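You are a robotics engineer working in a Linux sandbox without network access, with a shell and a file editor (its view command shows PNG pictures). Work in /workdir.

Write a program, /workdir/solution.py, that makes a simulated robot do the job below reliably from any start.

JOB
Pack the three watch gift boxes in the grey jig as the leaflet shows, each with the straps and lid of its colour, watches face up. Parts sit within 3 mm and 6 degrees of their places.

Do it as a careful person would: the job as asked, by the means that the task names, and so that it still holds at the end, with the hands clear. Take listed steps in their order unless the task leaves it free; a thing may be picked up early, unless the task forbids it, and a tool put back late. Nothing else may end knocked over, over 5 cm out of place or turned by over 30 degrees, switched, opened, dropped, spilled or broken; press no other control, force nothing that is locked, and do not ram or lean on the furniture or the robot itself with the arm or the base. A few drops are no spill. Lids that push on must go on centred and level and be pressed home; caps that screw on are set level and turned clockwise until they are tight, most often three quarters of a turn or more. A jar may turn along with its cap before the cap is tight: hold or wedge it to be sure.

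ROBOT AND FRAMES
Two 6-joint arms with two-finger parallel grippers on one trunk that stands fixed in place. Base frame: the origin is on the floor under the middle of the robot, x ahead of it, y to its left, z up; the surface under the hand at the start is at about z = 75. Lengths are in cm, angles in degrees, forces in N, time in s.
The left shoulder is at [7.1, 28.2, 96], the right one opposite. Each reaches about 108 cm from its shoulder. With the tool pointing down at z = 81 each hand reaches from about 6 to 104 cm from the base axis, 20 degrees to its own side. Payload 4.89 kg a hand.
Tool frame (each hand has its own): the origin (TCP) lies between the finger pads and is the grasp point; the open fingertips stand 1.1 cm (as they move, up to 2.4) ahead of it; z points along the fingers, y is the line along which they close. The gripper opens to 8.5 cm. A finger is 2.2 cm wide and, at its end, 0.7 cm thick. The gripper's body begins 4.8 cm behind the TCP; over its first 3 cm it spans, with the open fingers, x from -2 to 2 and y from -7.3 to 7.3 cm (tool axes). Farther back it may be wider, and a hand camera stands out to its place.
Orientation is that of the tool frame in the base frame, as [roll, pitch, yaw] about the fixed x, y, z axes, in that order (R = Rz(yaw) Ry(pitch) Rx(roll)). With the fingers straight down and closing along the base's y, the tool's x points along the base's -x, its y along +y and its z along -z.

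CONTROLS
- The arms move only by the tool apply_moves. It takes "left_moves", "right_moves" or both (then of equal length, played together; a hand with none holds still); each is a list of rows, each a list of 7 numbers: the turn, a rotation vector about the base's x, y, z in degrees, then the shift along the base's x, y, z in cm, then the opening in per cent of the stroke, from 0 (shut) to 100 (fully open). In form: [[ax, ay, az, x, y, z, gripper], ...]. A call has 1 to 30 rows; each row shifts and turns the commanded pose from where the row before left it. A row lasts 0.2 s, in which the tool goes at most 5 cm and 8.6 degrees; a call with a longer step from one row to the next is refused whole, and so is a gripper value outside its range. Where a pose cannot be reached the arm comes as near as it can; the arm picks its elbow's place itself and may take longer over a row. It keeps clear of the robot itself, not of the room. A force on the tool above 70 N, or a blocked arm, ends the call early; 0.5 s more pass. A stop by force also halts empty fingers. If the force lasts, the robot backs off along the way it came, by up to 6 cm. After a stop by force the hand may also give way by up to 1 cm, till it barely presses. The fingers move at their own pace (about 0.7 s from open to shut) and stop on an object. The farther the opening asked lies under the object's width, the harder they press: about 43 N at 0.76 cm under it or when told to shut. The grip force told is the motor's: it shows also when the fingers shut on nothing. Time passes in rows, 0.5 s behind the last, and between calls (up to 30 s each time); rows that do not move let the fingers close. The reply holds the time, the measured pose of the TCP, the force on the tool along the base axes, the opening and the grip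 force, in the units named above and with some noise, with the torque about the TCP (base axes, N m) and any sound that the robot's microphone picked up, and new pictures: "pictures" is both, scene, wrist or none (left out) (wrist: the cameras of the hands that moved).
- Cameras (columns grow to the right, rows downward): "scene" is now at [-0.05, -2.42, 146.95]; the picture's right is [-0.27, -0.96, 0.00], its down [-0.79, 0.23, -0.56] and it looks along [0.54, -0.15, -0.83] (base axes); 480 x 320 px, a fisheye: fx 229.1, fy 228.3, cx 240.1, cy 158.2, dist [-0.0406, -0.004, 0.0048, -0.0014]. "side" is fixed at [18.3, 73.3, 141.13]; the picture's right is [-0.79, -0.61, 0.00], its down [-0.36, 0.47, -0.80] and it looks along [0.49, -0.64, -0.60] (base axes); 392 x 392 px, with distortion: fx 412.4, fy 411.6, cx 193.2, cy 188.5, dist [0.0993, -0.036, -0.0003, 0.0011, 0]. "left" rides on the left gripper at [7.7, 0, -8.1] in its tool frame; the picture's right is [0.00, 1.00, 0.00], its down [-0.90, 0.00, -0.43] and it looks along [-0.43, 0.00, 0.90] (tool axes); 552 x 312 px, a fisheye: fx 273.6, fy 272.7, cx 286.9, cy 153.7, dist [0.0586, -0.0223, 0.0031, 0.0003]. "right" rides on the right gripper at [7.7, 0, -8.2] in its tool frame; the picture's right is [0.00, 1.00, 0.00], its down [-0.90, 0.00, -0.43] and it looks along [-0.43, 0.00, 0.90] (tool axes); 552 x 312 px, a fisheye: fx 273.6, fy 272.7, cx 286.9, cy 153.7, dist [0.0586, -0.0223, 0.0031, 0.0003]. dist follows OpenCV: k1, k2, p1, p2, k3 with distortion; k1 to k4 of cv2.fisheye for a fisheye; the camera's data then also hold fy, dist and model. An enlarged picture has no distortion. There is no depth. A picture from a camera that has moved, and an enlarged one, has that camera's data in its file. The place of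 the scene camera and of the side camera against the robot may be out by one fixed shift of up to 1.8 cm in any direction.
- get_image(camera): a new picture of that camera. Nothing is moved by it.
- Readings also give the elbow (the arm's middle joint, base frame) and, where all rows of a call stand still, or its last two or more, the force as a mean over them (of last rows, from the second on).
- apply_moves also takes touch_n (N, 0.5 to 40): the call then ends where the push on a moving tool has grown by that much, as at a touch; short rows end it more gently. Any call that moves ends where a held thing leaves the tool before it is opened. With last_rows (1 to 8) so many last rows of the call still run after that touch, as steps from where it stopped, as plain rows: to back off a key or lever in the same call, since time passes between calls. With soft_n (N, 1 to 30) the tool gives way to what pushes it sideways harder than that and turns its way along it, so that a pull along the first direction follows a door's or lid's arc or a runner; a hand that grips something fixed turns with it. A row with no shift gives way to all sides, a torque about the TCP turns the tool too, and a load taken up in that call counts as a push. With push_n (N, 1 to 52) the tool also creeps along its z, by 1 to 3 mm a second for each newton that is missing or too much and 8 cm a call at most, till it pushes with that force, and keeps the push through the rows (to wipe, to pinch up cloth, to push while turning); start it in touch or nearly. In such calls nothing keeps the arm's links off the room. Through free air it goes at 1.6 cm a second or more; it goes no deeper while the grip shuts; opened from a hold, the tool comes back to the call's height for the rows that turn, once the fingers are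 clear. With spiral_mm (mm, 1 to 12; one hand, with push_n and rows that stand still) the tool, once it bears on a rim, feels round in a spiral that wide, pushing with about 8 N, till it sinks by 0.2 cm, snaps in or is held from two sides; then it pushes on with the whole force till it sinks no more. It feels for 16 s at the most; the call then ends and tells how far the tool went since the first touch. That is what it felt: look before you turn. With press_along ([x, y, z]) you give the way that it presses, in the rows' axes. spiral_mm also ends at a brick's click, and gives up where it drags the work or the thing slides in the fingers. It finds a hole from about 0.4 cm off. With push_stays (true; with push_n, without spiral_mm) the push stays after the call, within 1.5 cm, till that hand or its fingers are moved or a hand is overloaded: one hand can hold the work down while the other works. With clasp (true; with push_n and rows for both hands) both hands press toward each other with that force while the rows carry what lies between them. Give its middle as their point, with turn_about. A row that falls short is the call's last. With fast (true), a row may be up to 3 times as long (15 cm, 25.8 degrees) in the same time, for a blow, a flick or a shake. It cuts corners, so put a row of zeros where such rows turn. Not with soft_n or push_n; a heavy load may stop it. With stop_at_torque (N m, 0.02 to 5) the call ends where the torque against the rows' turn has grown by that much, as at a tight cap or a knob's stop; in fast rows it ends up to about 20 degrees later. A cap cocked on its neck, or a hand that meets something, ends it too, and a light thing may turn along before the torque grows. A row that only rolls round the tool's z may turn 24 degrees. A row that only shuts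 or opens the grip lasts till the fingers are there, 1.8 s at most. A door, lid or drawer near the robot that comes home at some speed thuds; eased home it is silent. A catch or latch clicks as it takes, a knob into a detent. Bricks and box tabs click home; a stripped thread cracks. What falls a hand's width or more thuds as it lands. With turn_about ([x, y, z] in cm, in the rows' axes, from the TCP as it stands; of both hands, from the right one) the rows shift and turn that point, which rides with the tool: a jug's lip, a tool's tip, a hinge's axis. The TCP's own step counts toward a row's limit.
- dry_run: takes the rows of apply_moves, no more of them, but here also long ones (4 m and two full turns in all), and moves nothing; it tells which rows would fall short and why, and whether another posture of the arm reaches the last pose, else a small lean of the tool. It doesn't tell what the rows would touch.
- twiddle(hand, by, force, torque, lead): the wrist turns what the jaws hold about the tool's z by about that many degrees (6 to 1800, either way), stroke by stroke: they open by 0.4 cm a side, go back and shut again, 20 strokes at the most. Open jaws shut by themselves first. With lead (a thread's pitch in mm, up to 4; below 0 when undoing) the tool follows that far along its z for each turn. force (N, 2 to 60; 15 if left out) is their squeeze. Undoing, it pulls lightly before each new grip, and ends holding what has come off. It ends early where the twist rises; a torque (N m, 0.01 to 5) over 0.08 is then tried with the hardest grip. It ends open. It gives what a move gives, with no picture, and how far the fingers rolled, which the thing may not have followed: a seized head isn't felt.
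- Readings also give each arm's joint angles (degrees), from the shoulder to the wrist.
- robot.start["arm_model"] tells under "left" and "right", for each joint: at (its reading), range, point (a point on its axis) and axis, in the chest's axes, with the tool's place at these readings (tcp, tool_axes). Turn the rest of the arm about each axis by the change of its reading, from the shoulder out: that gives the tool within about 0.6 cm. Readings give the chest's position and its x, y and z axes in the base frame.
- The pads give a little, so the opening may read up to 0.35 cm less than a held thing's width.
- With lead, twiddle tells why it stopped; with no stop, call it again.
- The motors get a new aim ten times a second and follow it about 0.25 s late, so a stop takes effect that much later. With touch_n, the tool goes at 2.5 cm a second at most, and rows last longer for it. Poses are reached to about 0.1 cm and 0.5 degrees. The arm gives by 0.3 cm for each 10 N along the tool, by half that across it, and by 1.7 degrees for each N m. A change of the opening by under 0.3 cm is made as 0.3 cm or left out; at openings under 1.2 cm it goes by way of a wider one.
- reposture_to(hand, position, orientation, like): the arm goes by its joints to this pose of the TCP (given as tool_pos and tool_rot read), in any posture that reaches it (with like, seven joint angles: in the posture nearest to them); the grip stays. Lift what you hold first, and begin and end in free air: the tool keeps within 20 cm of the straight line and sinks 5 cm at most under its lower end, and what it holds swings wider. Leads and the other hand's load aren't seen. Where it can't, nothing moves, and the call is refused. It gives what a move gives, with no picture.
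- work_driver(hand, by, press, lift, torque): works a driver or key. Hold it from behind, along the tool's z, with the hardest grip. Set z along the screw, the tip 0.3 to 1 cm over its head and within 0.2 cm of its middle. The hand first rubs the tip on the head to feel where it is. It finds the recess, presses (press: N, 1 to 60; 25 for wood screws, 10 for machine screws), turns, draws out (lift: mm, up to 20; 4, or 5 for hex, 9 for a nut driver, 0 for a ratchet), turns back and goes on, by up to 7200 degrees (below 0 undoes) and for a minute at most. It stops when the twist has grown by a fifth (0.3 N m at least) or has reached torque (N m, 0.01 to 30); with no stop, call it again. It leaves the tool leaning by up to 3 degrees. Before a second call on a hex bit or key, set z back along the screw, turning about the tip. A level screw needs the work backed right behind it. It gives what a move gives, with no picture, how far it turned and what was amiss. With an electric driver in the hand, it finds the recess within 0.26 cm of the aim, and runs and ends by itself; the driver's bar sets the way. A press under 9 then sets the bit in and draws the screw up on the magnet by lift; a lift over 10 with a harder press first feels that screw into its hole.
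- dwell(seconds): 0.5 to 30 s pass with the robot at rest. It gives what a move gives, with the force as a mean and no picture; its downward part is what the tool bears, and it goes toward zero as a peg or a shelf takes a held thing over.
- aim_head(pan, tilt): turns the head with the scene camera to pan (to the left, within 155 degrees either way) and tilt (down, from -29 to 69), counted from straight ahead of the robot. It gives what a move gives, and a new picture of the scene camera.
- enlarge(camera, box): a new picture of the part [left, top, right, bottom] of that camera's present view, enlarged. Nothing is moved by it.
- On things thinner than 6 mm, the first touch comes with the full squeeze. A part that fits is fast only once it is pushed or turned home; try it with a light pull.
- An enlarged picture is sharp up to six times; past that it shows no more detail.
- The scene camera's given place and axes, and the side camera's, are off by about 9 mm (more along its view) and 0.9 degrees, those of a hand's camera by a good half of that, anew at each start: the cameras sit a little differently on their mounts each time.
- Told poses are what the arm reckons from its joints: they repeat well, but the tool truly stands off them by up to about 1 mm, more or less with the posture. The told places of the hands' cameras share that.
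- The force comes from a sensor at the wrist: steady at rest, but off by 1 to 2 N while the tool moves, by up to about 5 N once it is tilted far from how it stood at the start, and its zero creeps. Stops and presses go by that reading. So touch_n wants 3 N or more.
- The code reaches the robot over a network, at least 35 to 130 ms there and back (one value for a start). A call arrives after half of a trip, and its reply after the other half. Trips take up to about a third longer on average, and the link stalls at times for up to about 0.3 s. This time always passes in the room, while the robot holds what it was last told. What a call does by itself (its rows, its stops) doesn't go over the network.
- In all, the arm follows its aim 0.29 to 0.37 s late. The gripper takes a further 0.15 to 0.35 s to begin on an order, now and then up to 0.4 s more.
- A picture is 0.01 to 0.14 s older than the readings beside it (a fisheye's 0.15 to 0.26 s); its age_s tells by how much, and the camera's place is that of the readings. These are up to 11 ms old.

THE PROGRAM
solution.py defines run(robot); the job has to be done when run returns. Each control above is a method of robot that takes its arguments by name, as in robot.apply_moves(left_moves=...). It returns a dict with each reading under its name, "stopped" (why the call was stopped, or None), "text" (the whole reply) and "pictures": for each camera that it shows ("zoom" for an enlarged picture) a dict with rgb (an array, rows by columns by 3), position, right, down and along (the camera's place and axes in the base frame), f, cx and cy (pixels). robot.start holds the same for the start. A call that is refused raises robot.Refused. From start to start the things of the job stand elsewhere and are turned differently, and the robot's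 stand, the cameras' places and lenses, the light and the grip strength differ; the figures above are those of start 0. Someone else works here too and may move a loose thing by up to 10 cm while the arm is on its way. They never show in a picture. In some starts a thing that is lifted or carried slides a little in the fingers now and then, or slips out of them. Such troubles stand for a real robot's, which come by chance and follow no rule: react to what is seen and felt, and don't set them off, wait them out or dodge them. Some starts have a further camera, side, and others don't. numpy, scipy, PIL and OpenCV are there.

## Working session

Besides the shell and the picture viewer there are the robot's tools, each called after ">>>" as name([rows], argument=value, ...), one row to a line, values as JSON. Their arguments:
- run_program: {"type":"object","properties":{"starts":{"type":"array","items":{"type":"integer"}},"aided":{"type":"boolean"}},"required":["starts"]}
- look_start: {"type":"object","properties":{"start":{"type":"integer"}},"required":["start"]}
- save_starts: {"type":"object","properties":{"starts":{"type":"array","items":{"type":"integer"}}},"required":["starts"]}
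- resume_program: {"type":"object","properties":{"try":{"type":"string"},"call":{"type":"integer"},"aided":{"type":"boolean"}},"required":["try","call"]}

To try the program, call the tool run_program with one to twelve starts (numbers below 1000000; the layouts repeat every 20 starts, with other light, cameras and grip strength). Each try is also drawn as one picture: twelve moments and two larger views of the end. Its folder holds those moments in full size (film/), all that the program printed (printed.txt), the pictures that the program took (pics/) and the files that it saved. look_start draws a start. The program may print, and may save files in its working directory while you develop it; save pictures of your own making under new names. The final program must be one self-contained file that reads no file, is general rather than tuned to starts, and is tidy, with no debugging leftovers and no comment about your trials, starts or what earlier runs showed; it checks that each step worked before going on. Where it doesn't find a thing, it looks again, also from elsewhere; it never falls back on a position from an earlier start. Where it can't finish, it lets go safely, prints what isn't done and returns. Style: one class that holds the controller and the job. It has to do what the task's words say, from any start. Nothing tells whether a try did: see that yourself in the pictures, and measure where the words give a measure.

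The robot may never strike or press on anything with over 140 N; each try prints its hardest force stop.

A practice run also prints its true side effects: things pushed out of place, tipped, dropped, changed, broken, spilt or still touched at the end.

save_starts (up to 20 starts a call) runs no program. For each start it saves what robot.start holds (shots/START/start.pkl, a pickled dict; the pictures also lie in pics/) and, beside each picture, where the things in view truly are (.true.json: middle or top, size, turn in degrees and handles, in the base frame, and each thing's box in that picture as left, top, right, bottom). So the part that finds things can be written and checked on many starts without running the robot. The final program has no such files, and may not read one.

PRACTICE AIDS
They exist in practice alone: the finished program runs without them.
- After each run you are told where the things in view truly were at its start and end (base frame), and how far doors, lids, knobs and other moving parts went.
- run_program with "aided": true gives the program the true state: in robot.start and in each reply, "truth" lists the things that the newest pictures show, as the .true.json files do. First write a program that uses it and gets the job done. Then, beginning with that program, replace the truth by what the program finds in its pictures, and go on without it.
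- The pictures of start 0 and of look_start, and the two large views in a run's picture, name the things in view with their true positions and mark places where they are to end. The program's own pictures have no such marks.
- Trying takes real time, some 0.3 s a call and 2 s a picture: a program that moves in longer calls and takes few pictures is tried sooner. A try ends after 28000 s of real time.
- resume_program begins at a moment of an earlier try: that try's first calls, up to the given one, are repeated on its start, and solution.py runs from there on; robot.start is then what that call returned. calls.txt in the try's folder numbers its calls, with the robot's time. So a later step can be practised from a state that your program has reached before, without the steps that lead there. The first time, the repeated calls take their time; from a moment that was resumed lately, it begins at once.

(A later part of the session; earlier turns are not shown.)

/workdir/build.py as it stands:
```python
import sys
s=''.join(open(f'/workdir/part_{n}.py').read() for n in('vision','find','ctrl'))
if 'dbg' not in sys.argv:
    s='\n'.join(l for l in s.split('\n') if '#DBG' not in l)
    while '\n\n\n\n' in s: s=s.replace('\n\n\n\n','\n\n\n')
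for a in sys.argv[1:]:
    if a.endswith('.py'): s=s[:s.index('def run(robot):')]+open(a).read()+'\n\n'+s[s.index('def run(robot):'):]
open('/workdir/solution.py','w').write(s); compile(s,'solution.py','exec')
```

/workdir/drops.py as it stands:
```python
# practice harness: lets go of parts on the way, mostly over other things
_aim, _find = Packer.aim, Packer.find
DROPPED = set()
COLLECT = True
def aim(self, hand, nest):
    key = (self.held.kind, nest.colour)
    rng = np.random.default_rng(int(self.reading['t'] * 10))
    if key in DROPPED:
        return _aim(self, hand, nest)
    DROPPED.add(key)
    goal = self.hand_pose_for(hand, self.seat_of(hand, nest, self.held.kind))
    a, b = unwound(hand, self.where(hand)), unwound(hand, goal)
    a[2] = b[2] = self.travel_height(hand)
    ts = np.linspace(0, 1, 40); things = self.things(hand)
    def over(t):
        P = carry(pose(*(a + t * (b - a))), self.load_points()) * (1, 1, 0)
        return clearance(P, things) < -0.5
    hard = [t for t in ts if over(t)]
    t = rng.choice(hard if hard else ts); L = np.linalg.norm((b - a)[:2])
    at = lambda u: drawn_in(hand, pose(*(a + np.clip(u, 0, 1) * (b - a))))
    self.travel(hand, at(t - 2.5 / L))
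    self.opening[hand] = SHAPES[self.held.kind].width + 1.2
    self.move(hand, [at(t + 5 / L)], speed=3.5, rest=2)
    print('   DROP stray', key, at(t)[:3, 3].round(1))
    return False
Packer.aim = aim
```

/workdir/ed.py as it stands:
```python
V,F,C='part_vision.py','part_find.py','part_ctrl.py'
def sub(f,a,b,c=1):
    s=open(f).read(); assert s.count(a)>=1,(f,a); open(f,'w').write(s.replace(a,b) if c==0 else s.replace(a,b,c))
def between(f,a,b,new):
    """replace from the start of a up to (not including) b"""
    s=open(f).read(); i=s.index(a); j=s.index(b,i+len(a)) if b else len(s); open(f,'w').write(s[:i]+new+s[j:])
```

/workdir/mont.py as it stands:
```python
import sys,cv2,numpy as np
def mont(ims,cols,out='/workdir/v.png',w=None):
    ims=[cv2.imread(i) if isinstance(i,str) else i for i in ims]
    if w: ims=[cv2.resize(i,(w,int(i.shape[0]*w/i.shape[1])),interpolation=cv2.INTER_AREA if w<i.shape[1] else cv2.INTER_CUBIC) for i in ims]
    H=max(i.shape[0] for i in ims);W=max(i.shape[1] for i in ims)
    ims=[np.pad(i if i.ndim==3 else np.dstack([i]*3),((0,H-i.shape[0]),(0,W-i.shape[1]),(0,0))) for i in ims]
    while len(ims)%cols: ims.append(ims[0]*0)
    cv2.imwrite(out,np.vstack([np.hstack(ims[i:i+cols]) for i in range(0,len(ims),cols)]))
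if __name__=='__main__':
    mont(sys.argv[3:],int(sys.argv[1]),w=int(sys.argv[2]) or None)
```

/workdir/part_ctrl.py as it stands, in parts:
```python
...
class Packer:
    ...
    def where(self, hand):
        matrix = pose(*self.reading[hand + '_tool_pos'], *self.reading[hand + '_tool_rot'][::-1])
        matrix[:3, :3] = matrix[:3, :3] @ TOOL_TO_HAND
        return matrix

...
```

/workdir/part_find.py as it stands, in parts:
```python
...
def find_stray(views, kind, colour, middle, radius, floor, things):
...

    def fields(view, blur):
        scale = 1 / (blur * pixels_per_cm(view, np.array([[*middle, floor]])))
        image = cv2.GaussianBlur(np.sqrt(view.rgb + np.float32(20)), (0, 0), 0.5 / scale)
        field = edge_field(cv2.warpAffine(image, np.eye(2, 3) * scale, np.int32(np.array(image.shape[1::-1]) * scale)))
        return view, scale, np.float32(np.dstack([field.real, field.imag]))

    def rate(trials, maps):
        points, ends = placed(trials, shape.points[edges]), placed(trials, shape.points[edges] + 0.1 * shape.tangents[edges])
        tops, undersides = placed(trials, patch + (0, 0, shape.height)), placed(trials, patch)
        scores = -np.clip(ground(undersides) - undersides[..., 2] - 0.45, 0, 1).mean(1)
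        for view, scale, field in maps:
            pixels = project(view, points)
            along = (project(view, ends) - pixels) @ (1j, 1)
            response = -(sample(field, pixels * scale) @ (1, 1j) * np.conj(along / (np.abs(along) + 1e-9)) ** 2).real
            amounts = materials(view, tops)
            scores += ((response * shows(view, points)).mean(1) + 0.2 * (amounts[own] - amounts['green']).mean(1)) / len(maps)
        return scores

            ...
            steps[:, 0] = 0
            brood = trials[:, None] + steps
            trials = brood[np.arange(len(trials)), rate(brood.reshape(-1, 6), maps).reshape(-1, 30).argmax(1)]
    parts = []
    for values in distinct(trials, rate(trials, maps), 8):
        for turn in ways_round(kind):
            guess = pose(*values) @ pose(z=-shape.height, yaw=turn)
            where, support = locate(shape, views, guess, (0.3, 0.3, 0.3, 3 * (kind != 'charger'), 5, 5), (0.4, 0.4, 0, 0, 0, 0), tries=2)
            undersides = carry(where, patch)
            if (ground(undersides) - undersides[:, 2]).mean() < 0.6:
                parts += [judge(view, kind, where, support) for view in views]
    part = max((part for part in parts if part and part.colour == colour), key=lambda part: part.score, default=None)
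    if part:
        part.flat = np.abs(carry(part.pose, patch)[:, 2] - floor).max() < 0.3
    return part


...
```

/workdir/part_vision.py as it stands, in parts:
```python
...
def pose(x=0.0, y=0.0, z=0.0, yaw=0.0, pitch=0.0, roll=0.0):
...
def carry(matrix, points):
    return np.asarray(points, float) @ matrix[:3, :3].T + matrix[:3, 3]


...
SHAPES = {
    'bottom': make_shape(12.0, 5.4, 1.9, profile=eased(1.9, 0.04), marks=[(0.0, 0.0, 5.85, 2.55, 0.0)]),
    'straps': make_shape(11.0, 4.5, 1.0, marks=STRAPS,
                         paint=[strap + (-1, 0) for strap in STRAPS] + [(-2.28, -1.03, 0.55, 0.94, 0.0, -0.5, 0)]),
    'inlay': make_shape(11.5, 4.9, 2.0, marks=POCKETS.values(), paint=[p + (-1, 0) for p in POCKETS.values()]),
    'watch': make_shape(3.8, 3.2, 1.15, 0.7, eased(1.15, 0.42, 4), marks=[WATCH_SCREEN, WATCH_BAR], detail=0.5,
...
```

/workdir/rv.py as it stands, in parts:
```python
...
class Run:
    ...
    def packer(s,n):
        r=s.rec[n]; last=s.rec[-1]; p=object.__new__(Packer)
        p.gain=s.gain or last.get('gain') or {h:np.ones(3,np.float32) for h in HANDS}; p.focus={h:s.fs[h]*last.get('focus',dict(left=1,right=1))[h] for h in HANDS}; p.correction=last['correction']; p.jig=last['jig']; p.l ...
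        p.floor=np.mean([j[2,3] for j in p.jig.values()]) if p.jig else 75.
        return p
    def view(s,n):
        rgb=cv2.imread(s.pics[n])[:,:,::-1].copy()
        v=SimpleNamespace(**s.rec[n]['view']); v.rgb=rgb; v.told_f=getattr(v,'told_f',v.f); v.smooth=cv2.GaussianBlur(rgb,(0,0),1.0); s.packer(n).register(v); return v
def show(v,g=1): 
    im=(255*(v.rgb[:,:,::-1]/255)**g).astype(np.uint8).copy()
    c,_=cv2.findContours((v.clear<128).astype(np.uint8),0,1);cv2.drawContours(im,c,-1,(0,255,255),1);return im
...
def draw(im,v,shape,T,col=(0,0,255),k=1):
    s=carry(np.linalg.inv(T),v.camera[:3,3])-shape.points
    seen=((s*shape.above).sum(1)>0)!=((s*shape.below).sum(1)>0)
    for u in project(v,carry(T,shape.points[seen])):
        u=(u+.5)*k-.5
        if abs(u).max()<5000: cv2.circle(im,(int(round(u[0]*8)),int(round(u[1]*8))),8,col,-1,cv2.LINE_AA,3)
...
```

>>> run_program(starts=[1,2], aided=true)

```text
start 1: the program crashed; ended at 181 s after 86 calls; force stops 0; side effects: gift bottom is still touched; picture: runs/018_start1/film.png
truly, at the start (base frame, cm): black box bottom middle [45.1, 31.8, 75.9], turned -89.0 degrees; black strap pack middle [57.0, -42.3, 75.5], turned -150.0 degrees; brown box inlay middle [69.3, -20.6, 76.0], turned 124.0 degrees; finished smartwatch middle [59.9, 23.2, 75.6], turned -140.0 degrees; round white charger middle [42.5, 7.4, 75.5], turned -159.0 degrees; black box lid middle [81.1, 37.8, 76.2], turned -78.0 degrees; pink box bottom middle [49.7, 45.6, 75.9], turned -85.0 degrees; pink strap pack middle [44.8, -23.4, 75.5], turned -89.0 degrees; brown box inlay middle [65.9, -30.3, 76.0], turned -91.0 degrees; finished smartwatch middle [41.6, -14.3, 75.6], turned -41.0 degrees; round white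 charger middle [48.4, 6.5, 75.5], turned 102.0 degrees; pink box lid middle [73.8, 17.0, 76.2], turned -173.0 degrees; blue box bottom middle [48.0, 20.2, 75.9], turned -97.0 degrees; blue strap pack middle [46.1, -31.5, 75.5], turned -84.0 degrees; brown box inlay middle [78.8, -41.0, 76.0], turned 141.0 degrees; finished smartwatch middle [47.9, -4.3, 75.6], turned 171.0 degrees
truly, at the end (base frame, cm): black box bottom middle [49.9, 25.8, 76.9], turned -90.0 degrees; black strap pack middle [57.0, -42.3, 75.5], turned -150.0 degrees; brown box inlay middle [69.3, -20.6, 76.0], turned 124.0 degrees; finished smartwatch middle [59.9, 23.2, 75.6], turned -140.0 degrees; round white charger middle [42.5, 7.4, 75.5], turned -159.0 degrees; black box lid middle [81.1, 37.8, 76.2], turned -78.0 degrees; pink box bottom middle [49.7, 45.6, 75.9], turned -85.0 degrees; pink strap pack middle [44.8, -23.4, 75.5], turned -89.0 degrees; brown box inlay middle [65.9, -30.3, 76.0], turned -91.0 degrees; finished smartwatch middle [41.6, -14.3, 75.6], turned -41.0 degrees; round white charger middle [48.4, 6.5, 75.5], turned 102.0 degrees; pink box lid middle [73.8, 17.0, 76.2], turned -173.0 degrees; blue box bottom middle [48.0, 20.2, 75.9], turned -97.0 degrees; blue strap pack middle [46.1, -31.5, 75.5], turned -84.0 degrees; brown box inlay middle [78.8, -41.0, 76.0], turned 141.0 degrees; finished smartwatch middle [47.9, -4.3, 75.6], turned 171.0 degrees
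Traceback (most recent call last):
  File "solution.py", line 1562, in run
    Packer(robot).run()
    ~~~~~~~~~~~~~~~~~^^
  File "solution.py", line 1510, in run
    if not self.pack(nest, kind):
           ~~~~~~~~~^^^^^^^^^^^^
  File "solution.py", line 1495, in pack
    if not self.pick(part, nest):
           ~~~~~~~~~^^^^^^^^^^^^
  File "solution.py", line 1234, in pick
    if np.linalg.norm(change[:3]) < 3.5 and np.abs(change[3:]).max() < 25 and self.close_in(grasp, part):
                                                                              ~~~~~~~~~~~~~^^^^^^^^^^^^^
  File "solution.py", line 1261, in close_in
    self.free_places += [part.pose] * part.flat
                        ~~~~~~~~~~~~^~~~~~~~~~~
TypeError: can't multiply sequence by non-int of type 'numpy.bool'

start 2: the program crashed; ended at 170 s after 86 calls; force stops 0; side effects: gift bottom is still touched; picture: runs/018_start2/film.png
truly, at the start (base frame, cm): black box bottom middle [47.1, 26.0, 75.9], turned -112.0 degrees; black strap pack middle [46.1, -46.8, 75.5], turned -60.0 degrees; brown box inlay middle [75.1, -26.8, 76.0], turned -7.0 degrees; finished smartwatch middle [46.6, 2.1, 75.6], turned 3.0 degrees; round white charger middle [49.7, -17.4, 75.5], turned -25.0 degrees; black box lid middle [79.1, 32.1, 76.2], turned -92.0 degrees; pink box bottom middle [52.8, 43.6, 75.9], turned 81.0 degrees; pink strap pack middle [59.2, -26.9, 75.5], turned 72.0 degrees; brown box inlay middle [64.5, -36.3, 76.0], turned -90.0 degrees; finished smartwatch middle [71.7, -12.4, 75.6], turned -90.0 degrees; round white charger middle [40.9, 2.5, 75.5], turned -136.0 degrees; pink box lid middle [72.3, 12.5, 76.2], turned -171.0 degrees; blue box bottom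 middle [44.9, 11.1, 75.9], turned 71.0 degrees; blue strap pack middle [42.6, -33.2, 75.5], turned -158.0 degrees; brown box inlay middle [81.8, -44.7, 76.0], turned -144.0 degrees; finished smartwatch middle [46.9, -8.0, 75.6], turned -111.0 degrees
truly, at the end (base frame, cm): black box bottom middle [56.6, 13.1, 77.0], turned -99.0 degrees; black strap pack middle [46.1, -46.8, 75.5], turned -60.0 degrees; brown box inlay middle [75.1, -26.8, 76.0], turned -7.0 degrees; finished smartwatch middle [46.6, 2.1, 75.6], turned 3.0 degrees; round white charger middle [49.7, -17.4, 75.5], turned -25.0 degrees; black box lid middle [79.1, 32.1, 76.2], turned -92.0 degrees; pink box bottom middle [52.8, 43.6, 75.9], turned 81.0 degrees; pink strap pack middle [59.2, -26.9, 75.5], turned 72.0 degrees; brown box inlay middle [64.5, -36.3, 76.0], turned -90.0 degrees; finished smartwatch middle [71.7, -12.4, 75.6], turned -90.0 degrees; round white charger middle [40.9, 2.5, 75.5], turned -136.0 degrees; pink box lid middle [72.3, 12.5, 76.2], turned -171.0 degrees; blue box bottom middle [44.9, 11.1, 75.9], turned 71.0 degrees; blue strap pack middle [42.6, -33.2, 75.5], turned -158.0 degrees; brown box inlay middle [81.8, -44.7, 76.0], turned -144.0 degrees; finished smartwatch middle [46.9, -8.0, 75.6], turned -111.0 degrees
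Traceback (most recent call last):
  File "solution.py", line 1562, in run
    Packer(robot).run()
    ~~~~~~~~~~~~~~~~~^^
  File "solution.py", line 1510, in run
    if not self.pack(nest, kind):
           ~~~~~~~~~^^^^^^^^^^^^
  File "solution.py", line 1495, in pack
    if not self.pick(part, nest):
           ~~~~~~~~~^^^^^^^^^^^^
  File "solution.py", line 1234, in pick
    if np.linalg.norm(change[:3]) < 3.5 and np.abs(change[3:]).max() < 25 and self.close_in(grasp, part):
                                                                              ~~~~~~~~~~~~~^^^^^^^^^^^^^
  File "solution.py", line 1261, in close_in
    self.free_places += [part.pose] * part.flat
                        ~~~~~~~~~~~~^~~~~~~~~~~
TypeError: can't multiply sequence by non-int of type 'numpy.bool'
```

```bash
cd /workdir && python3 - <<'E'
from ed import *
sub(F,"part.flat = np.abs(carry(part.pose, patch)[:, 2] - floor).max() < 0.3","part.flat = bool(np.abs(carry(part.pose, patch)[:, 2] - floor).max() < 0.3)")
E
python3 build.py dbg drops.py; tail -n 6 runs/018_start1/log.txt
```

```text
   [v26]   [v27]   grip 5.33 8.1 [ 0.1  -0.05 -2.86  0.09 -0.2  -0.2 ] 0.65 bias -0.21
   DROP stray ('bottom', 'black') [51.3 23.8 81.9]
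   [v28]   [v29]   [v30]   stray ([49.9, 25.5, 76.0, -0.1, 0.8, -20.9], 0.66, 0.7, np.False_) [54.5 19.8]
bottom black 166.5
   [v31]   seen left [ 49.91  25.48  75.98   0.06   0.35 -21.07] 0.66 0.7 grasp (0, 0, 0) 6.5 -0.8
   [v32]   [v33]   grip 5.33 6.8 [-0.04 -0.03 -2.84 -0.16 -0.27  0.33] 0.73 bias -0.06
```

>>> run_program(starts=[1,2], aided=true)

```text
start 1: the program ran to its end; ended at 1615 s after 953 calls; force stops 0; side effects: none; picture: runs/019_start1/film.png
truly, at the start (base frame, cm): black box bottom middle [45.1, 31.8, 75.9], turned -89.0 degrees; black strap pack middle [57.0, -42.3, 75.5], turned -150.0 degrees; brown box inlay middle [69.3, -20.6, 76.0], turned 124.0 degrees; finished smartwatch middle [59.9, 23.2, 75.6], turned -140.0 degrees; round white charger middle [42.5, 7.4, 75.5], turned -159.0 degrees; black box lid middle [81.1, 37.8, 76.2], turned -78.0 degrees; pink box bottom middle [49.7, 45.6, 75.9], turned -85.0 degrees; pink strap pack middle [44.8, -23.4, 75.5], turned -89.0 degrees; brown box inlay middle [65.9, -30.3, 76.0], turned -91.0 degrees; finished smartwatch middle [41.6, -14.3, 75.6], turned -41.0 degrees; round white charger middle [48.4, 6.5, 75.5], turned 102.0 degrees; pink box lid middle [73.8, 17.0, 76.2], turned -173.0 degrees; blue box bottom middle [48.0, 20.2, 75.9], turned -97.0 degrees; blue strap pack middle [46.1, -31.5, 75.5], turned -84.0 degrees; brown box inlay middle [78.8, -41.0, 76.0], turned 141.0 degrees; finished smartwatch middle [47.9, -4.3, 75.6], turned 171.0 degrees
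truly, at the end (base frame, cm): black box bottom middle [62.4, 9.6, 76.5], turned -90.0 degrees; black strap pack middle [62.4, 9.5, 76.3], turned -89.0 degrees; brown box inlay middle [62.4, -0.1, 77.8], turned -90.0 degrees; finished smartwatch middle [61.7, 4.4, 76.1], turned 95.0 degrees; round white charger middle [59.6, -9.7, 78.9], turned -11.0 degrees; black box lid middle [62.5, 9.5, 78.7], turned -90.0 degrees; pink box bottom middle [62.4, -0.1, 76.5], turned -90.0 degrees; pink strap pack middle [62.4, 0.0, 76.3], turned -90.0 degrees; brown box inlay middle [62.6, -9.6, 77.8], turned -90.0 degrees; finished smartwatch middle [64.9, -0.1, 78.9], turned -90.0 degrees; round white charger middle [59.5, 9.5, 78.9], turned 172.0 degrees; pink box lid middle [74.4, 13.6, 76.2], turned 17.0 degrees; blue box bottom middle [62.6, -9.6, 76.5], turned -90.0 degrees; blue strap pack middle [62.7, -9.6, 76.3], turned -90.0 degrees; brown box inlay middle [62.5, 9.5, 77.8], turned -90.0 degrees; finished smartwatch middle [65.0, -9.6, 78.9], turned -90.0 degrees
Not done: the lid of the pink box could not be packed

start 2: the program ran to its end; ended at 717 s after 464 calls; force stops 0; side effects: none; picture: runs/019_start2/film.png
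truly, at the start (base frame, cm): black box bottom middle [47.1, 26.0, 75.9], turned -112.0 degrees; black strap pack middle [46.1, -46.8, 75.5], turned -60.0 degrees; brown box inlay middle [75.1, -26.8, 76.0], turned -7.0 degrees; finished smartwatch middle [46.6, 2.1, 75.6], turned 3.0 degrees; round white charger middle [49.7, -17.4, 75.5], turned -25.0 degrees; black box lid middle [79.1, 32.1, 76.2], turned -92.0 degrees; pink box bottom middle [52.8, 43.6, 75.9], turned 81.0 degrees; pink strap pack middle [59.2, -26.9, 75.5], turned 72.0 degrees; brown box inlay middle [64.5, -36.3, 76.0], turned -90.0 degrees; finished smartwatch middle [71.7, -12.4, 75.6], turned -90.0 degrees; round white charger middle [40.9, 2.5, 75.5], turned -136.0 degrees; pink box lid middle [72.3, 12.5, 76.2], turned -171.0 degrees; blue box bottom middle [44.9, 11.1, 75.9], turned 71.0 degrees; blue strap pack middle [42.6, -33.2, 75.5], turned -158.0 degrees; brown box inlay middle [81.8, -44.7, 76.0], turned -144.0 degrees; finished smartwatch middle [46.9, -8.0, 75.6], turned -111.0 degrees
truly, at the end (base frame, cm): black box bottom middle [62.5, 4.5, 76.5], turned -90.0 degrees; black strap pack middle [46.1, -46.8, 75.5], turned -60.0 degrees; brown box inlay middle [75.1, -26.8, 76.0], turned -7.0 degrees; finished smartwatch middle [46.6, 2.1, 75.6], turned 3.0 degrees; round white charger middle [49.7, -17.4, 75.5], turned -25.0 degrees; black box lid middle [79.1, 32.1, 76.2], turned -92.0 degrees; pink box bottom middle [62.6, -4.9, 76.5], turned 90.0 degrees; pink strap pack middle [59.2, -26.9, 75.5], turned 72.0 degrees; brown box inlay middle [64.5, -36.3, 76.0], turned -90.0 degrees; finished smartwatch middle [71.7, -12.4, 75.6], turned -90.0 degrees; round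 white charger middle [40.9, 2.5, 75.5], turned -136.0 degrees; pink box lid middle [72.3, 12.5, 76.2], turned -171.0 degrees; blue box bottom middle [60.4, -11.2, 76.9], turned 88.0 degrees; blue strap pack middle [42.6, -33.2, 75.5], turned -158.0 degrees; brown box inlay middle [81.8, -44.7, 76.0], turned -144.0 degrees; finished smartwatch middle [46.9, -8.0, 75.6], turned -111.0 degrees
Not done: the bottom of the blue box could not be packed
```

```bash
cd /workdir && python3 stats.py 019 -s | cut -c1-170 | grep -v AGAIN | head -130
```

```text
== 019_start1  [v362]Not done: the lid of the pink box could not be packed lid pink 1418
   bottom black 120: DROP stray ('bottom', 'black') [50. 25.5 81.8]
   bottom black 120: v28 v29 v30 stray ([48.6, 27.3, 74.9, -179.0, .3, .5], .72, .7, True) [53. 21.6]
   bottom black 167: v34 held [-.02 .01 .06] .7 SLID [.25 -.07 -.2 .07 -.06 -.05] .85 7.0
   bottom black 167: v35 held [.04 -.03 .38] .53 SLID [-.01 . .07 -.03 1.7 .09] .83 7.2
   bottom pink 196: DROP stray ('bottom', 'pink') [56.6 21. 81.9]
   bottom pink 196: v40 v41 v42 stray ([56.0, 23.3, 76.6, 2.5, 1.8, -10.5], .73, .7, False) [58. 16.2]
   bottom blue 251: DROP stray ('bottom', 'blue') [62.5 -9.4 81.9]
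   straps black 300: DROP stray ('straps', 'black') [62.3 9.6 81.9]
   straps pink 323: DROP stray ('straps', 'pink') [59.4 -4.1 81.9]
   straps pink 323: v67 v68 v69 stray ([58.3, -5.7, 76.7, -.1, -.0, -31.9], .92, .9, False) [62.4 -.2]
   straps pink 352: v71 refused [-.01 .01 .66 .06 .09 .2]
   straps blue 389: DROP stray ('straps', 'blue') [57.5 -16.3 81.9]
   straps blue 389: v82 v83 v84 stray ([56.9, -17.2, 75.3, .8, -3.3, -.1], .94, .93, False) [60.5 -12.3]
   inlay black 442: DROP stray ('inlay', 'black') [73. -22.8 82.3]
   inlay black 442: v95 v96 v97 stray ([74.7, -24.1, 76.5, -98.8, 5.9, -23.5], .92, .72, False) [71.5 -18.2]
   inlay pink 516: DROP stray ('inlay', 'pink') [64.2 -5.2 83.4]
   inlay pink 516: v109 v110 v111 stray ([64.9, -7.4, 77.5, -53.6, -.2, .1], .91, .95, False) [62.7 -.4]
   inlay blue 580: DROP stray ('inlay', 'blue') [63.4 -14.9 83.4]
   inlay blue 580: v123 v124 v125 stray ([63.7, -17.7, 75.3, -1.3, -.1, 8.7], .92, .94, False) [62.6 -9.9]
   watch black 640: DROP stray ('watch', 'black') [58.4 2.8 83.3]
   watch black 640: v136 v137 v138 stray ([53.8, .7, 75.5, 3.0, -15.0, -1.1], .76, .94, False) [61.8 6.3]
   watch pink 704: DROP stray ('watch', 'pink') [64. 4.3 83.9]
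   watch pink 704: v156 v157 v158 stray ([64.5, 9.4, 79.4, 1.5, 8.2, 6.2], .64, .91, False) [64.8 .2]
   watch pink 737: refused [.04 .02 .05 -.14 -.04 .15]
   watch pink 780: try 2 down [-.04 -.03 .77 -.02 .11 -.01] short .14 True [-.4, .5, 
   watch pink 780: try 3 down [.06 . .72 -.02 -.19 .09] short .13 True [-.2, .6, 1.8]
   watch pink 780: try 4 down [.04 -.06 .72 -.03 -.39 .09] short .13 True [-.3, .3, 1
   watch pink 780: try 5 down [-.05 .02 .31 .02 .01 .19] short .13 False [-.1, .4, 3.
   watch pink 780: try 6 down [.02 -.11 .72 .02 -.29 .1] short .13 True [-.3, .2, 1.5
   watch pink 780: try 7 down [-.08 -.05 .52 .02 .11 .09] short .13 True [.1, .3, -.2
   watch pink 780: try 8 down [-.04 .01 .73 -.01 .21 .09] short .14 True [-.2, .1, 2.
   watch pink 780: try 9 down [.04 -.06 .72 -. -.19 .19] short .14 True [.0, .4, 1.5]
   watch pink 780: try 10 down [-.09 -.03 .72 -. -.09 -.11] short .14 True [-1.0, .3, 
   watch pink 780: put back at [59.7 23.2 77.7]
   watch pink 780: v190 v191 v192 stray ([59.7, 23.4, 75.0, -50.8, -2.1, 3.7], .82, .98, True) [59.9 23.2]
   watch blue 944: DROP stray ('watch', 'blue') [63.1 -9.1 83.9]
   watch blue 944: v210 v211 v212 stray ([60.9, -8.4, 78.9, -22.6, -.4, 1.3], .79, .96, False) [64.8 -9.6]
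   charger black 1018: DROP stray ('charger', 'black') [56.9 8.8 84.]
   charger black 1018: v230 v231 v232 stray ([53.8, 7.0, 75.4, 12.4, -24.2, -5.2], .88, .94, False) [59.5 9.5]
   charger pink 1088: DROP stray ('charger', 'pink') [56.4 1.3 84.]
   charger pink 1088: v250 v251 v252 stray None [59.4 -.1]
   charger blue 1150: DROP stray ('charger', 'blue') [53.5 -3.9 84.]
   charger blue 1150: v267 v268 v269 stray None [57.2 -7.3]
   charger blue 1186: v274 held [-.01 -. -.] .4 SLID [-.16 -.01 .81 -. -29.97 .09] .5 18.0
   charger blue 1186: put back at [47.9 2.1 76.9]
   charger blue 1186: v276 v277 v278 stray ([53.1, 3.4, 75.2, 28.0, 65.7, 25.7], .67, .67, False) [47.1 2.1]
   charger blue 1232: v279 part not there
   charger blue 1232: v280 v281 v282 stray ([53.0, -5.0, 75.4, -92.4, -13.5, -79.6], .68, .68, False) [53.1 3.4]
   charger blue 1256: v283 part not there
   charger blue 1256: v284 v285 v286 stray None [53. -5.]
   lid black 1318: DROP stray ('lid', 'black') [68.2 18.2 84.1]
   lid black 1318: v301 v302 v303 stray ([69.0, 19.8, 76.8, 4.1, -15.4, 1.8], .76, .94, False) [65.5 14.]
   lid black 1345: v309 held [-.04 -.07 -.08] .41 SLID [-.15 .01 .04 .15 5.86 .26] .9 9.6
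   lid black 1345: try 2 down [.07 -.06 . .16 -.08 -.] short 0 True [-.2, -.4, 1.5] 1
   lid pink 1390: DROP stray ('lid', 'pink') [67.1 6.9 84.4]
   lid pink 1390: v316 v317 v318 stray None [64.4 2.7]
   lid pink 1418: v319 v320 v321 v322 v323 v324 v325 v326 v327 v328 v329 v330 v331 v332 v333 v334 v335 v336 v337 v338 v339 v340 v341 v342 v343 v344 v345 v346 v347 v348 
== 019_start2 Not done: the bottom of the blue box could not be packed bottom blue 674
   bottom black 113: DROP stray ('bottom', 'black') [61.3 6.2 81.9]
   bottom black 113: v29 v30 v31 stray ([60.3, 7.5, 75.9, -4.3, 3.1, -.7], .72, .7, False) [62.5 4.5]
   bottom pink 186: DROP stray ('bottom', 'pink') [62.2 -3.7 81.8]
   bottom pink 186: v42 v43 v44 stray ([61.9, -1.8, 75.9, -1.4, -.6, -10.2], .71, .7, False) [62.5 -5.]
   bottom pink 219: v46 refused [.02 -.01 1.13 -.2 .18 .2]
   bottom pink 219: v48 refused [-.02 -.07 1.02 .2 .2 .16]
   bottom pink 219: v50 moved [.3 .04 .01 .14] .54
   bottom pink 219: v55 held [.01 -.02 .04] .53 SLID [.08 .04 -.28 .29 -1.45 1.09] .63 10.9
   bottom pink 219: try 2 down [. -.01 -.06 -.24 -.03 -.04] short 0 False [-.2, .2, 2.
   bottom pink 219: v56 held [-. . .22] .62 SLID [.08 .01 -.01 .14 -.68 .4] .76 10.4
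   bottom blue 268: DROP stray ('bottom', 'blue') [61.3 -12.5 81.8]
   bottom blue 268: v62 v63 v64 stray ([60.4, -11.2, 75.8, 177.5, -2.9, .1], .75, .7, False) [62.5 -14.5]
   bottom blue 304: v66 refused [.06 .02 .73 .1 -.08 .22]
   bottom blue 304: v68 refused [.03 .01 .72 .05 .05 -.09]
   bottom blue 304: v70 refused [.03 .03 .71 .06 .22 .34]
   bottom blue 304: v72 refused [.05 -.01 .57 .07 . .05]
   bottom blue 304: v74 refused [.04 -.06 .37 .09 .04 .05]
   bottom blue 342: v76 refused [-.04 .07 .85 .11 -.26 -.33]
   bottom blue 342: v78 refused [.12 -.04 .68 .25 -.17 .22]
   bottom blue 342: v80 refused [.02 -.02 .71 .15 .19 .1]
   bottom blue 342: v82 refused [.01 -.1 .37 -.24 -.1 .15]
   bottom blue 342: v84 refused [.09 .06 .71 -.2 -.18 .01]
   bottom blue 382: v86 refused [.01 -.03 .63 -.17 -.17 .22]
   bottom blue 382: v89 refused [.03 .08 .57 .02 -.07 -.18]
   bottom blue 382: v91 refused [.03 .02 .64 .04 .03 -.13]
   bottom blue 382: v93 refused [.01 .1 .53 .03 .06 -.13]
   bottom blue 415: v95 refused [.04 -.04 .55 -.23 .22 .33]
   bottom blue 415: v98 refused [-.06 . .61 -.23 .06 -.01]
   bottom blue 415: v100 refused [.03 -.04 .63 -.23 .04 .]
   bottom blue 415: v102 refused [.01 -.01 .69 -.24 .02 -.04]
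   bottom blue 457: v104 refused [-.03 -.02 .73 .34 .11 -.13]
   bottom blue 457: v106 refused [-.04 .01 .3 -.24 .04 -.08]
   bottom blue 457: v109 refused [.08 . .56 -.13 -.39 .31]
   bottom blue 485: v112 refused [.02 .04 .72 .2 -.02 -.2]
   bottom blue 485: v114 refused [-.02 .06 .34 .22 -.04 -.27]
   bottom blue 485: v117 refused [-.02 -. .61 -.22 -.03 .36]
   bottom blue 522: v122 refused [. .08 .6 .32 -.09 -.22]
   bottom blue 522: v125 refused [.02 -.02 .54 -.21 -.27 .2]
   bottom blue 560: v127 refused [-.05 -.02 .62 . .26 -.35]
   bottom blue 560: v130 refused [.06 -.02 .62 .24 .17 -.06]
   bottom blue 560: v132 refused [.02 .03 .39 -.19 -.22 .03]
   bottom blue 596: v135 refused [-.04 .01 .52 -.13 .01 -.29]
   bottom blue 596: v137 refused [.04 . .32 -.15 .09 -.45]
   bottom blue 596: v139 refused [.06 -.03 .4 -.14 -.15 -.27]
   bottom blue 596: v142 refused [.06 .02 .65 .14 -.47 .25]
   bottom blue 635: v144 refused [.04 -.07 .43 -.12 -.23 .16]
   bottom blue 635: v147 refused [-.04 .05 .55 .03 .01 -.15]
   bottom blue 635: v149 refused [-.04 .07 .35 .05 .04 -.02]
   bottom blue 635: v151 refused [-.02 .01 .41 .05 -.02 .09]
   bottom blue 674: v153 refused [.11 .02 .66 .09 -.04 .11]
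   bottom blue 674: v155 refused [.03 . .66 .09 -.05 .15]
   bottom blue 674: v157 refused [-.04 -.01 .8 .03 -.14 .1]
   bottom blue 674: v159 refused [.02 -.09 .35 .05 .08 -.08]
   bottom blue 674: v161 refused [.01 -.07 .35 .1 -.12 .13]
   bottom blue 674: Not done: the bottom of the blue box could not be packed
base charger 7 med [ 0.02  0.   -0.07  0.75] sd [0.02 0.03 0.12] minsup 0.68
base inlay 3 med [0.   0.   0.   0.78] sd [0.01 0.   0.02] minsup 0.00
base lid 2 med [-0.06 -0.01  0.01  0.82] sd [0.02 0.01 0.01] minsup 0.81
base straps 5 med [ 0.   -0.01  0.    0.86] sd [0.04 0.01 0.09] minsup 0.84
base watch 16 med [ 0.01 -0.01  0.01  0.68] sd [0.03 0.06 0.05] minsup 0.58
down bottom 6 med [-0.01  0.   -0.03  0.01 -0.12 -0.19  8.3 ] sd [0.03 0.03 0.15 0.1  0.15 0.14] minsup 6.80
down charger 3 med [-0.01 -0.01  0.06  0.12  0.    0.   18.  ] sd [0.02 0.03 0.01 0.05 0.15 0.09] minsup 17.60
down inlay 3 med [-0.03 -0.01  0.05  0.04 -0.09  0.05  8.3 ] sd [0.04 0.02 0.03 0.07 0.15 0.14] minsup 8.00
down lid 2 med [ 0.07  0.01  0.31  0.15 -0.11  0.02 10.35] sd [0.01 0.07 0.31 0.01 0.03 0.02] minsup 10.10
down straps 2 med [ 0.04 -0.01  1.21 -0.14 -0.19 -0.18  8.7 ] sd [0.02 0.07 0.06 0.02 0.04 0.04] minsup 8.50
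down watch 13 med [ 0.   -0.01  0.72  0.   -0.09  0.09 18.4 ] sd [0.05 0.04 0.27 0.05 0.17 0.1 ] minsup 17.60
held bottom 11 med [0.   0.   0.04 0.73] sd [0.02 0.01 0.14] minsup 0.53
held charger 7 med [0.   0.   0.   0.73] sd [0.01 0.   0.  ] minsup 0.40
held inlay 6 med [0.01 0.   0.01 0.79] sd [0.02 0.01 0.04] minsup 0.77
held lid 3 med [ 0.   -0.01 -0.04  0.89] sd [0.05 0.03 0.03] minsup 0.41
held straps 4 med [0.   0.   0.   0.88] sd [0. 0. 0.] minsup 0.85
```

```bash
cd /workdir && sed -n '/^bottom black 167/,/^bottom pink/p' runs/019_start1/log.txt | cut -c1-200; sed -n '/^watch pink 737/,/try 3/p' runs/019_start1/log.txt | head -24 | cut -c1-200; grep -h "grip " runs/019_start*/log.txt | sed 's/.*grip//' | awk '{print $1,$(NF-2),$NF}' | sort -n | tr '\n' ';'
```

```text
bottom black 167.1
   [v31]   seen left [48.54 27.31 74.98  1.15] 0.8 0.7 grasp (0, 2, 0) 6.5 0.9
   [v32]   [v33]   grip 5.33 6.8 [-2.15  0.03 -2.82 -0.06  0.6   0.1 ] 0.61 bias 0.09
   [v34]   held [-0.02  0.01  0.06] 0.7 SLID [ 0.25 -0.07 -0.2   0.07 -0.06 -0.05] 0.85 7.0
   down [ 0.02  0.04 -0.04 -0.    0.04 -0.15] short 0 True [0.5, 0.3, 0.8] 7.2
   [v35]   held [ 0.04 -0.03  0.38] 0.53 SLID [-0.01  0.    0.07 -0.03  1.7   0.09] 0.83 7.2
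   [v36]   level [-0.04  0.05  0.01 -0.03 -0.11 -0.08] 0.88 free [-0.04  0.05  0.01 -0.03 -0.12 -0.12] 0.88
   inspect [-0.04  0.05  0.01 -0.03 -0.11 -0.08] 0.88 0.69
bottom pink 195.8
2.71 0.5 -0.02;2.71 0.5 -0.03;2.71 0.5 0.04;2.76 0.82 0.06;2.76 0.88 0.05;2.81 0.84 -0.01;2.81 0.86 0.02;2.83 0.72 -0.02;3.29 0.71 -0.0;3.29 0.72 -0.28;3.29 0.74 -0.09;3.29 0.77 -0.01;3.29 0.77 0.0;3.29 0.77 0.01;3.29 0.81 -0.06;4.44 0.76 -0.03;4.44 0.79 -0.16;4.44 0.81 -0.04;4.44 0.82 -0.06;4.44 0.89 -0.05;4.84 0.73 0.02;4.84 0.75 -0.0;4.84 0.76 -0.02;4.84 0.81 -0.07;4.84 0.83 -0.06;4.88 0.79 -0.07;5.32 0.59 -0.03;5.32 0.7 -0.12;5.32 0.77 -0.05;5.33 0.61 0.09;5.33 0.65 0.01;5.33 0.68 -0.06;5.33 0.69 -0.13;5.33 0.78 -0.05;5.35 0.69 -0.05;5.35 0.75 -0.04;5.35 0.8 -0.06;5.35 0.82 -0.06;5.36 0.6 -0.01;5.36 0.72 -0.09;
```

```bash
cd /workdir && export OMP_NUM_THREADS=1 && cat > sv.py <<'E'
"""sv.py RUN n n n ...: montage of views with held/loose outlines"""
from rv import *
r=Run(sys.argv[1]); ims=[]; plain='-p' in sys.argv
for n in [int(a) for a in sys.argv[2:] if a[0]!='-']:
    v=r.view(n); p=r.packer(n); im=show(v,.75)
    if not plain:
        if p.held: draw(im,v,SHAPES[p.held.kind],v.hand@pose(*getattr(p.held,'bias',(0,0,0)))@p.held.grip)
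        for q in p.loose: draw(im,v,SHAPES[q.kind],q.pose,(255,255,0))
    cv2.putText(im,str(n),(8,24),0,.8,(0,0,255),2); ims.append(im)
w=min(len(ims),4 if len(ims) in(4,7,8) or len(ims)>9 else 3)
while len(ims)%w: ims.append(ims[0]*0)
M=np.vstack([np.hstack(ims[i:i+w]) for i in range(0,len(ims),w)])
s=min(1,1500/M.shape[1]); cv2.imwrite('v.png',cv2.resize(M,None,fx=s,fy=s,interpolation=cv2.INTER_AREA))
E
python3 sv.py 019_start1 33 34 35 157 161 162 272 273 274 316 317 318
```

```text
(no output)
```

View /workdir/v.png

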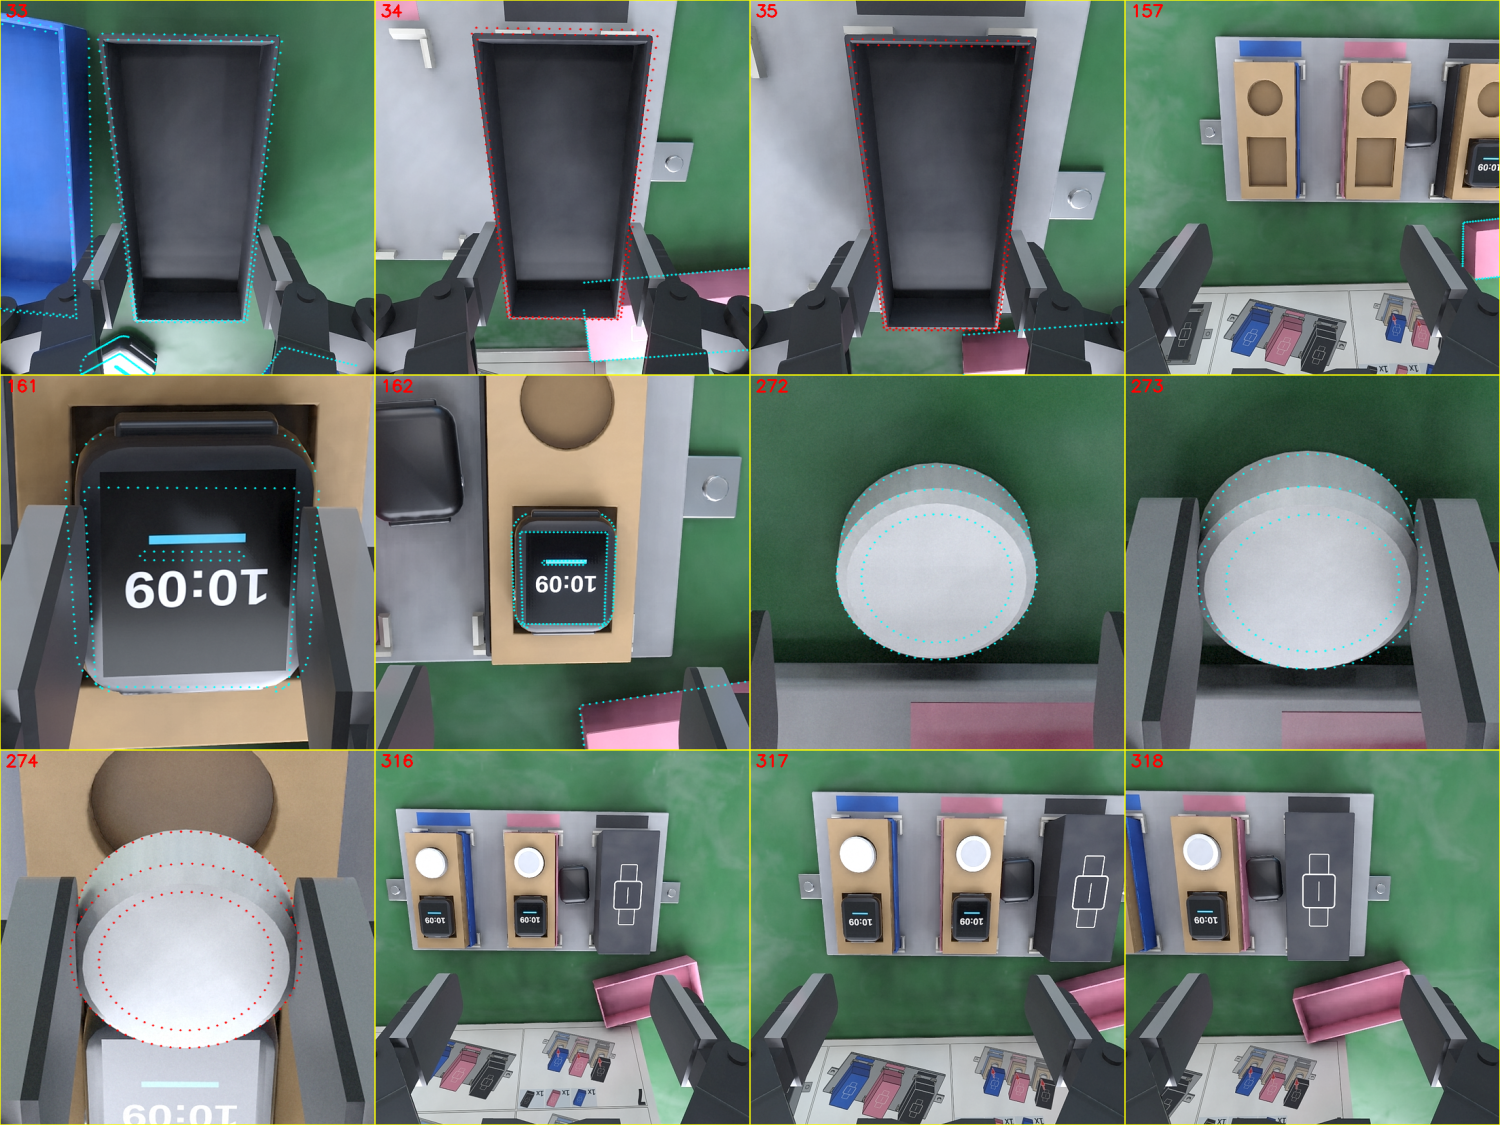

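```bash
cd /workdir && python3 - <<'E'
from ed import *
sub(F,'''            undersides = carry(where, patch)
            if (ground(undersides) - undersides[:, 2]).mean() < 0.6:
''','''            undersides = carry(where, patch)
            if (ground(undersides) - undersides[:, 2]).mean() < 0.6 and not is_known(where[None, :3, 3]).any():
''')
sub(F,'''    def fields(view, blur):''','''    def is_known(places):
        twins = np.reshape([where[:2, 3] for other, where in things if other is shape], (-1, 2))
        return (np.linalg.norm(places[:, None, :2] - twins, axis=2) < 0.8).any(1)

    def fields(view, blur):''')
sub(F,"undersides[..., 2] - 0.45, 0, 1).mean(1)","undersides[..., 2] - 0.45, 0, 1).mean(1) - is_known(trials)")
E
python3 build.py dbg
```

```text
(no output)
```

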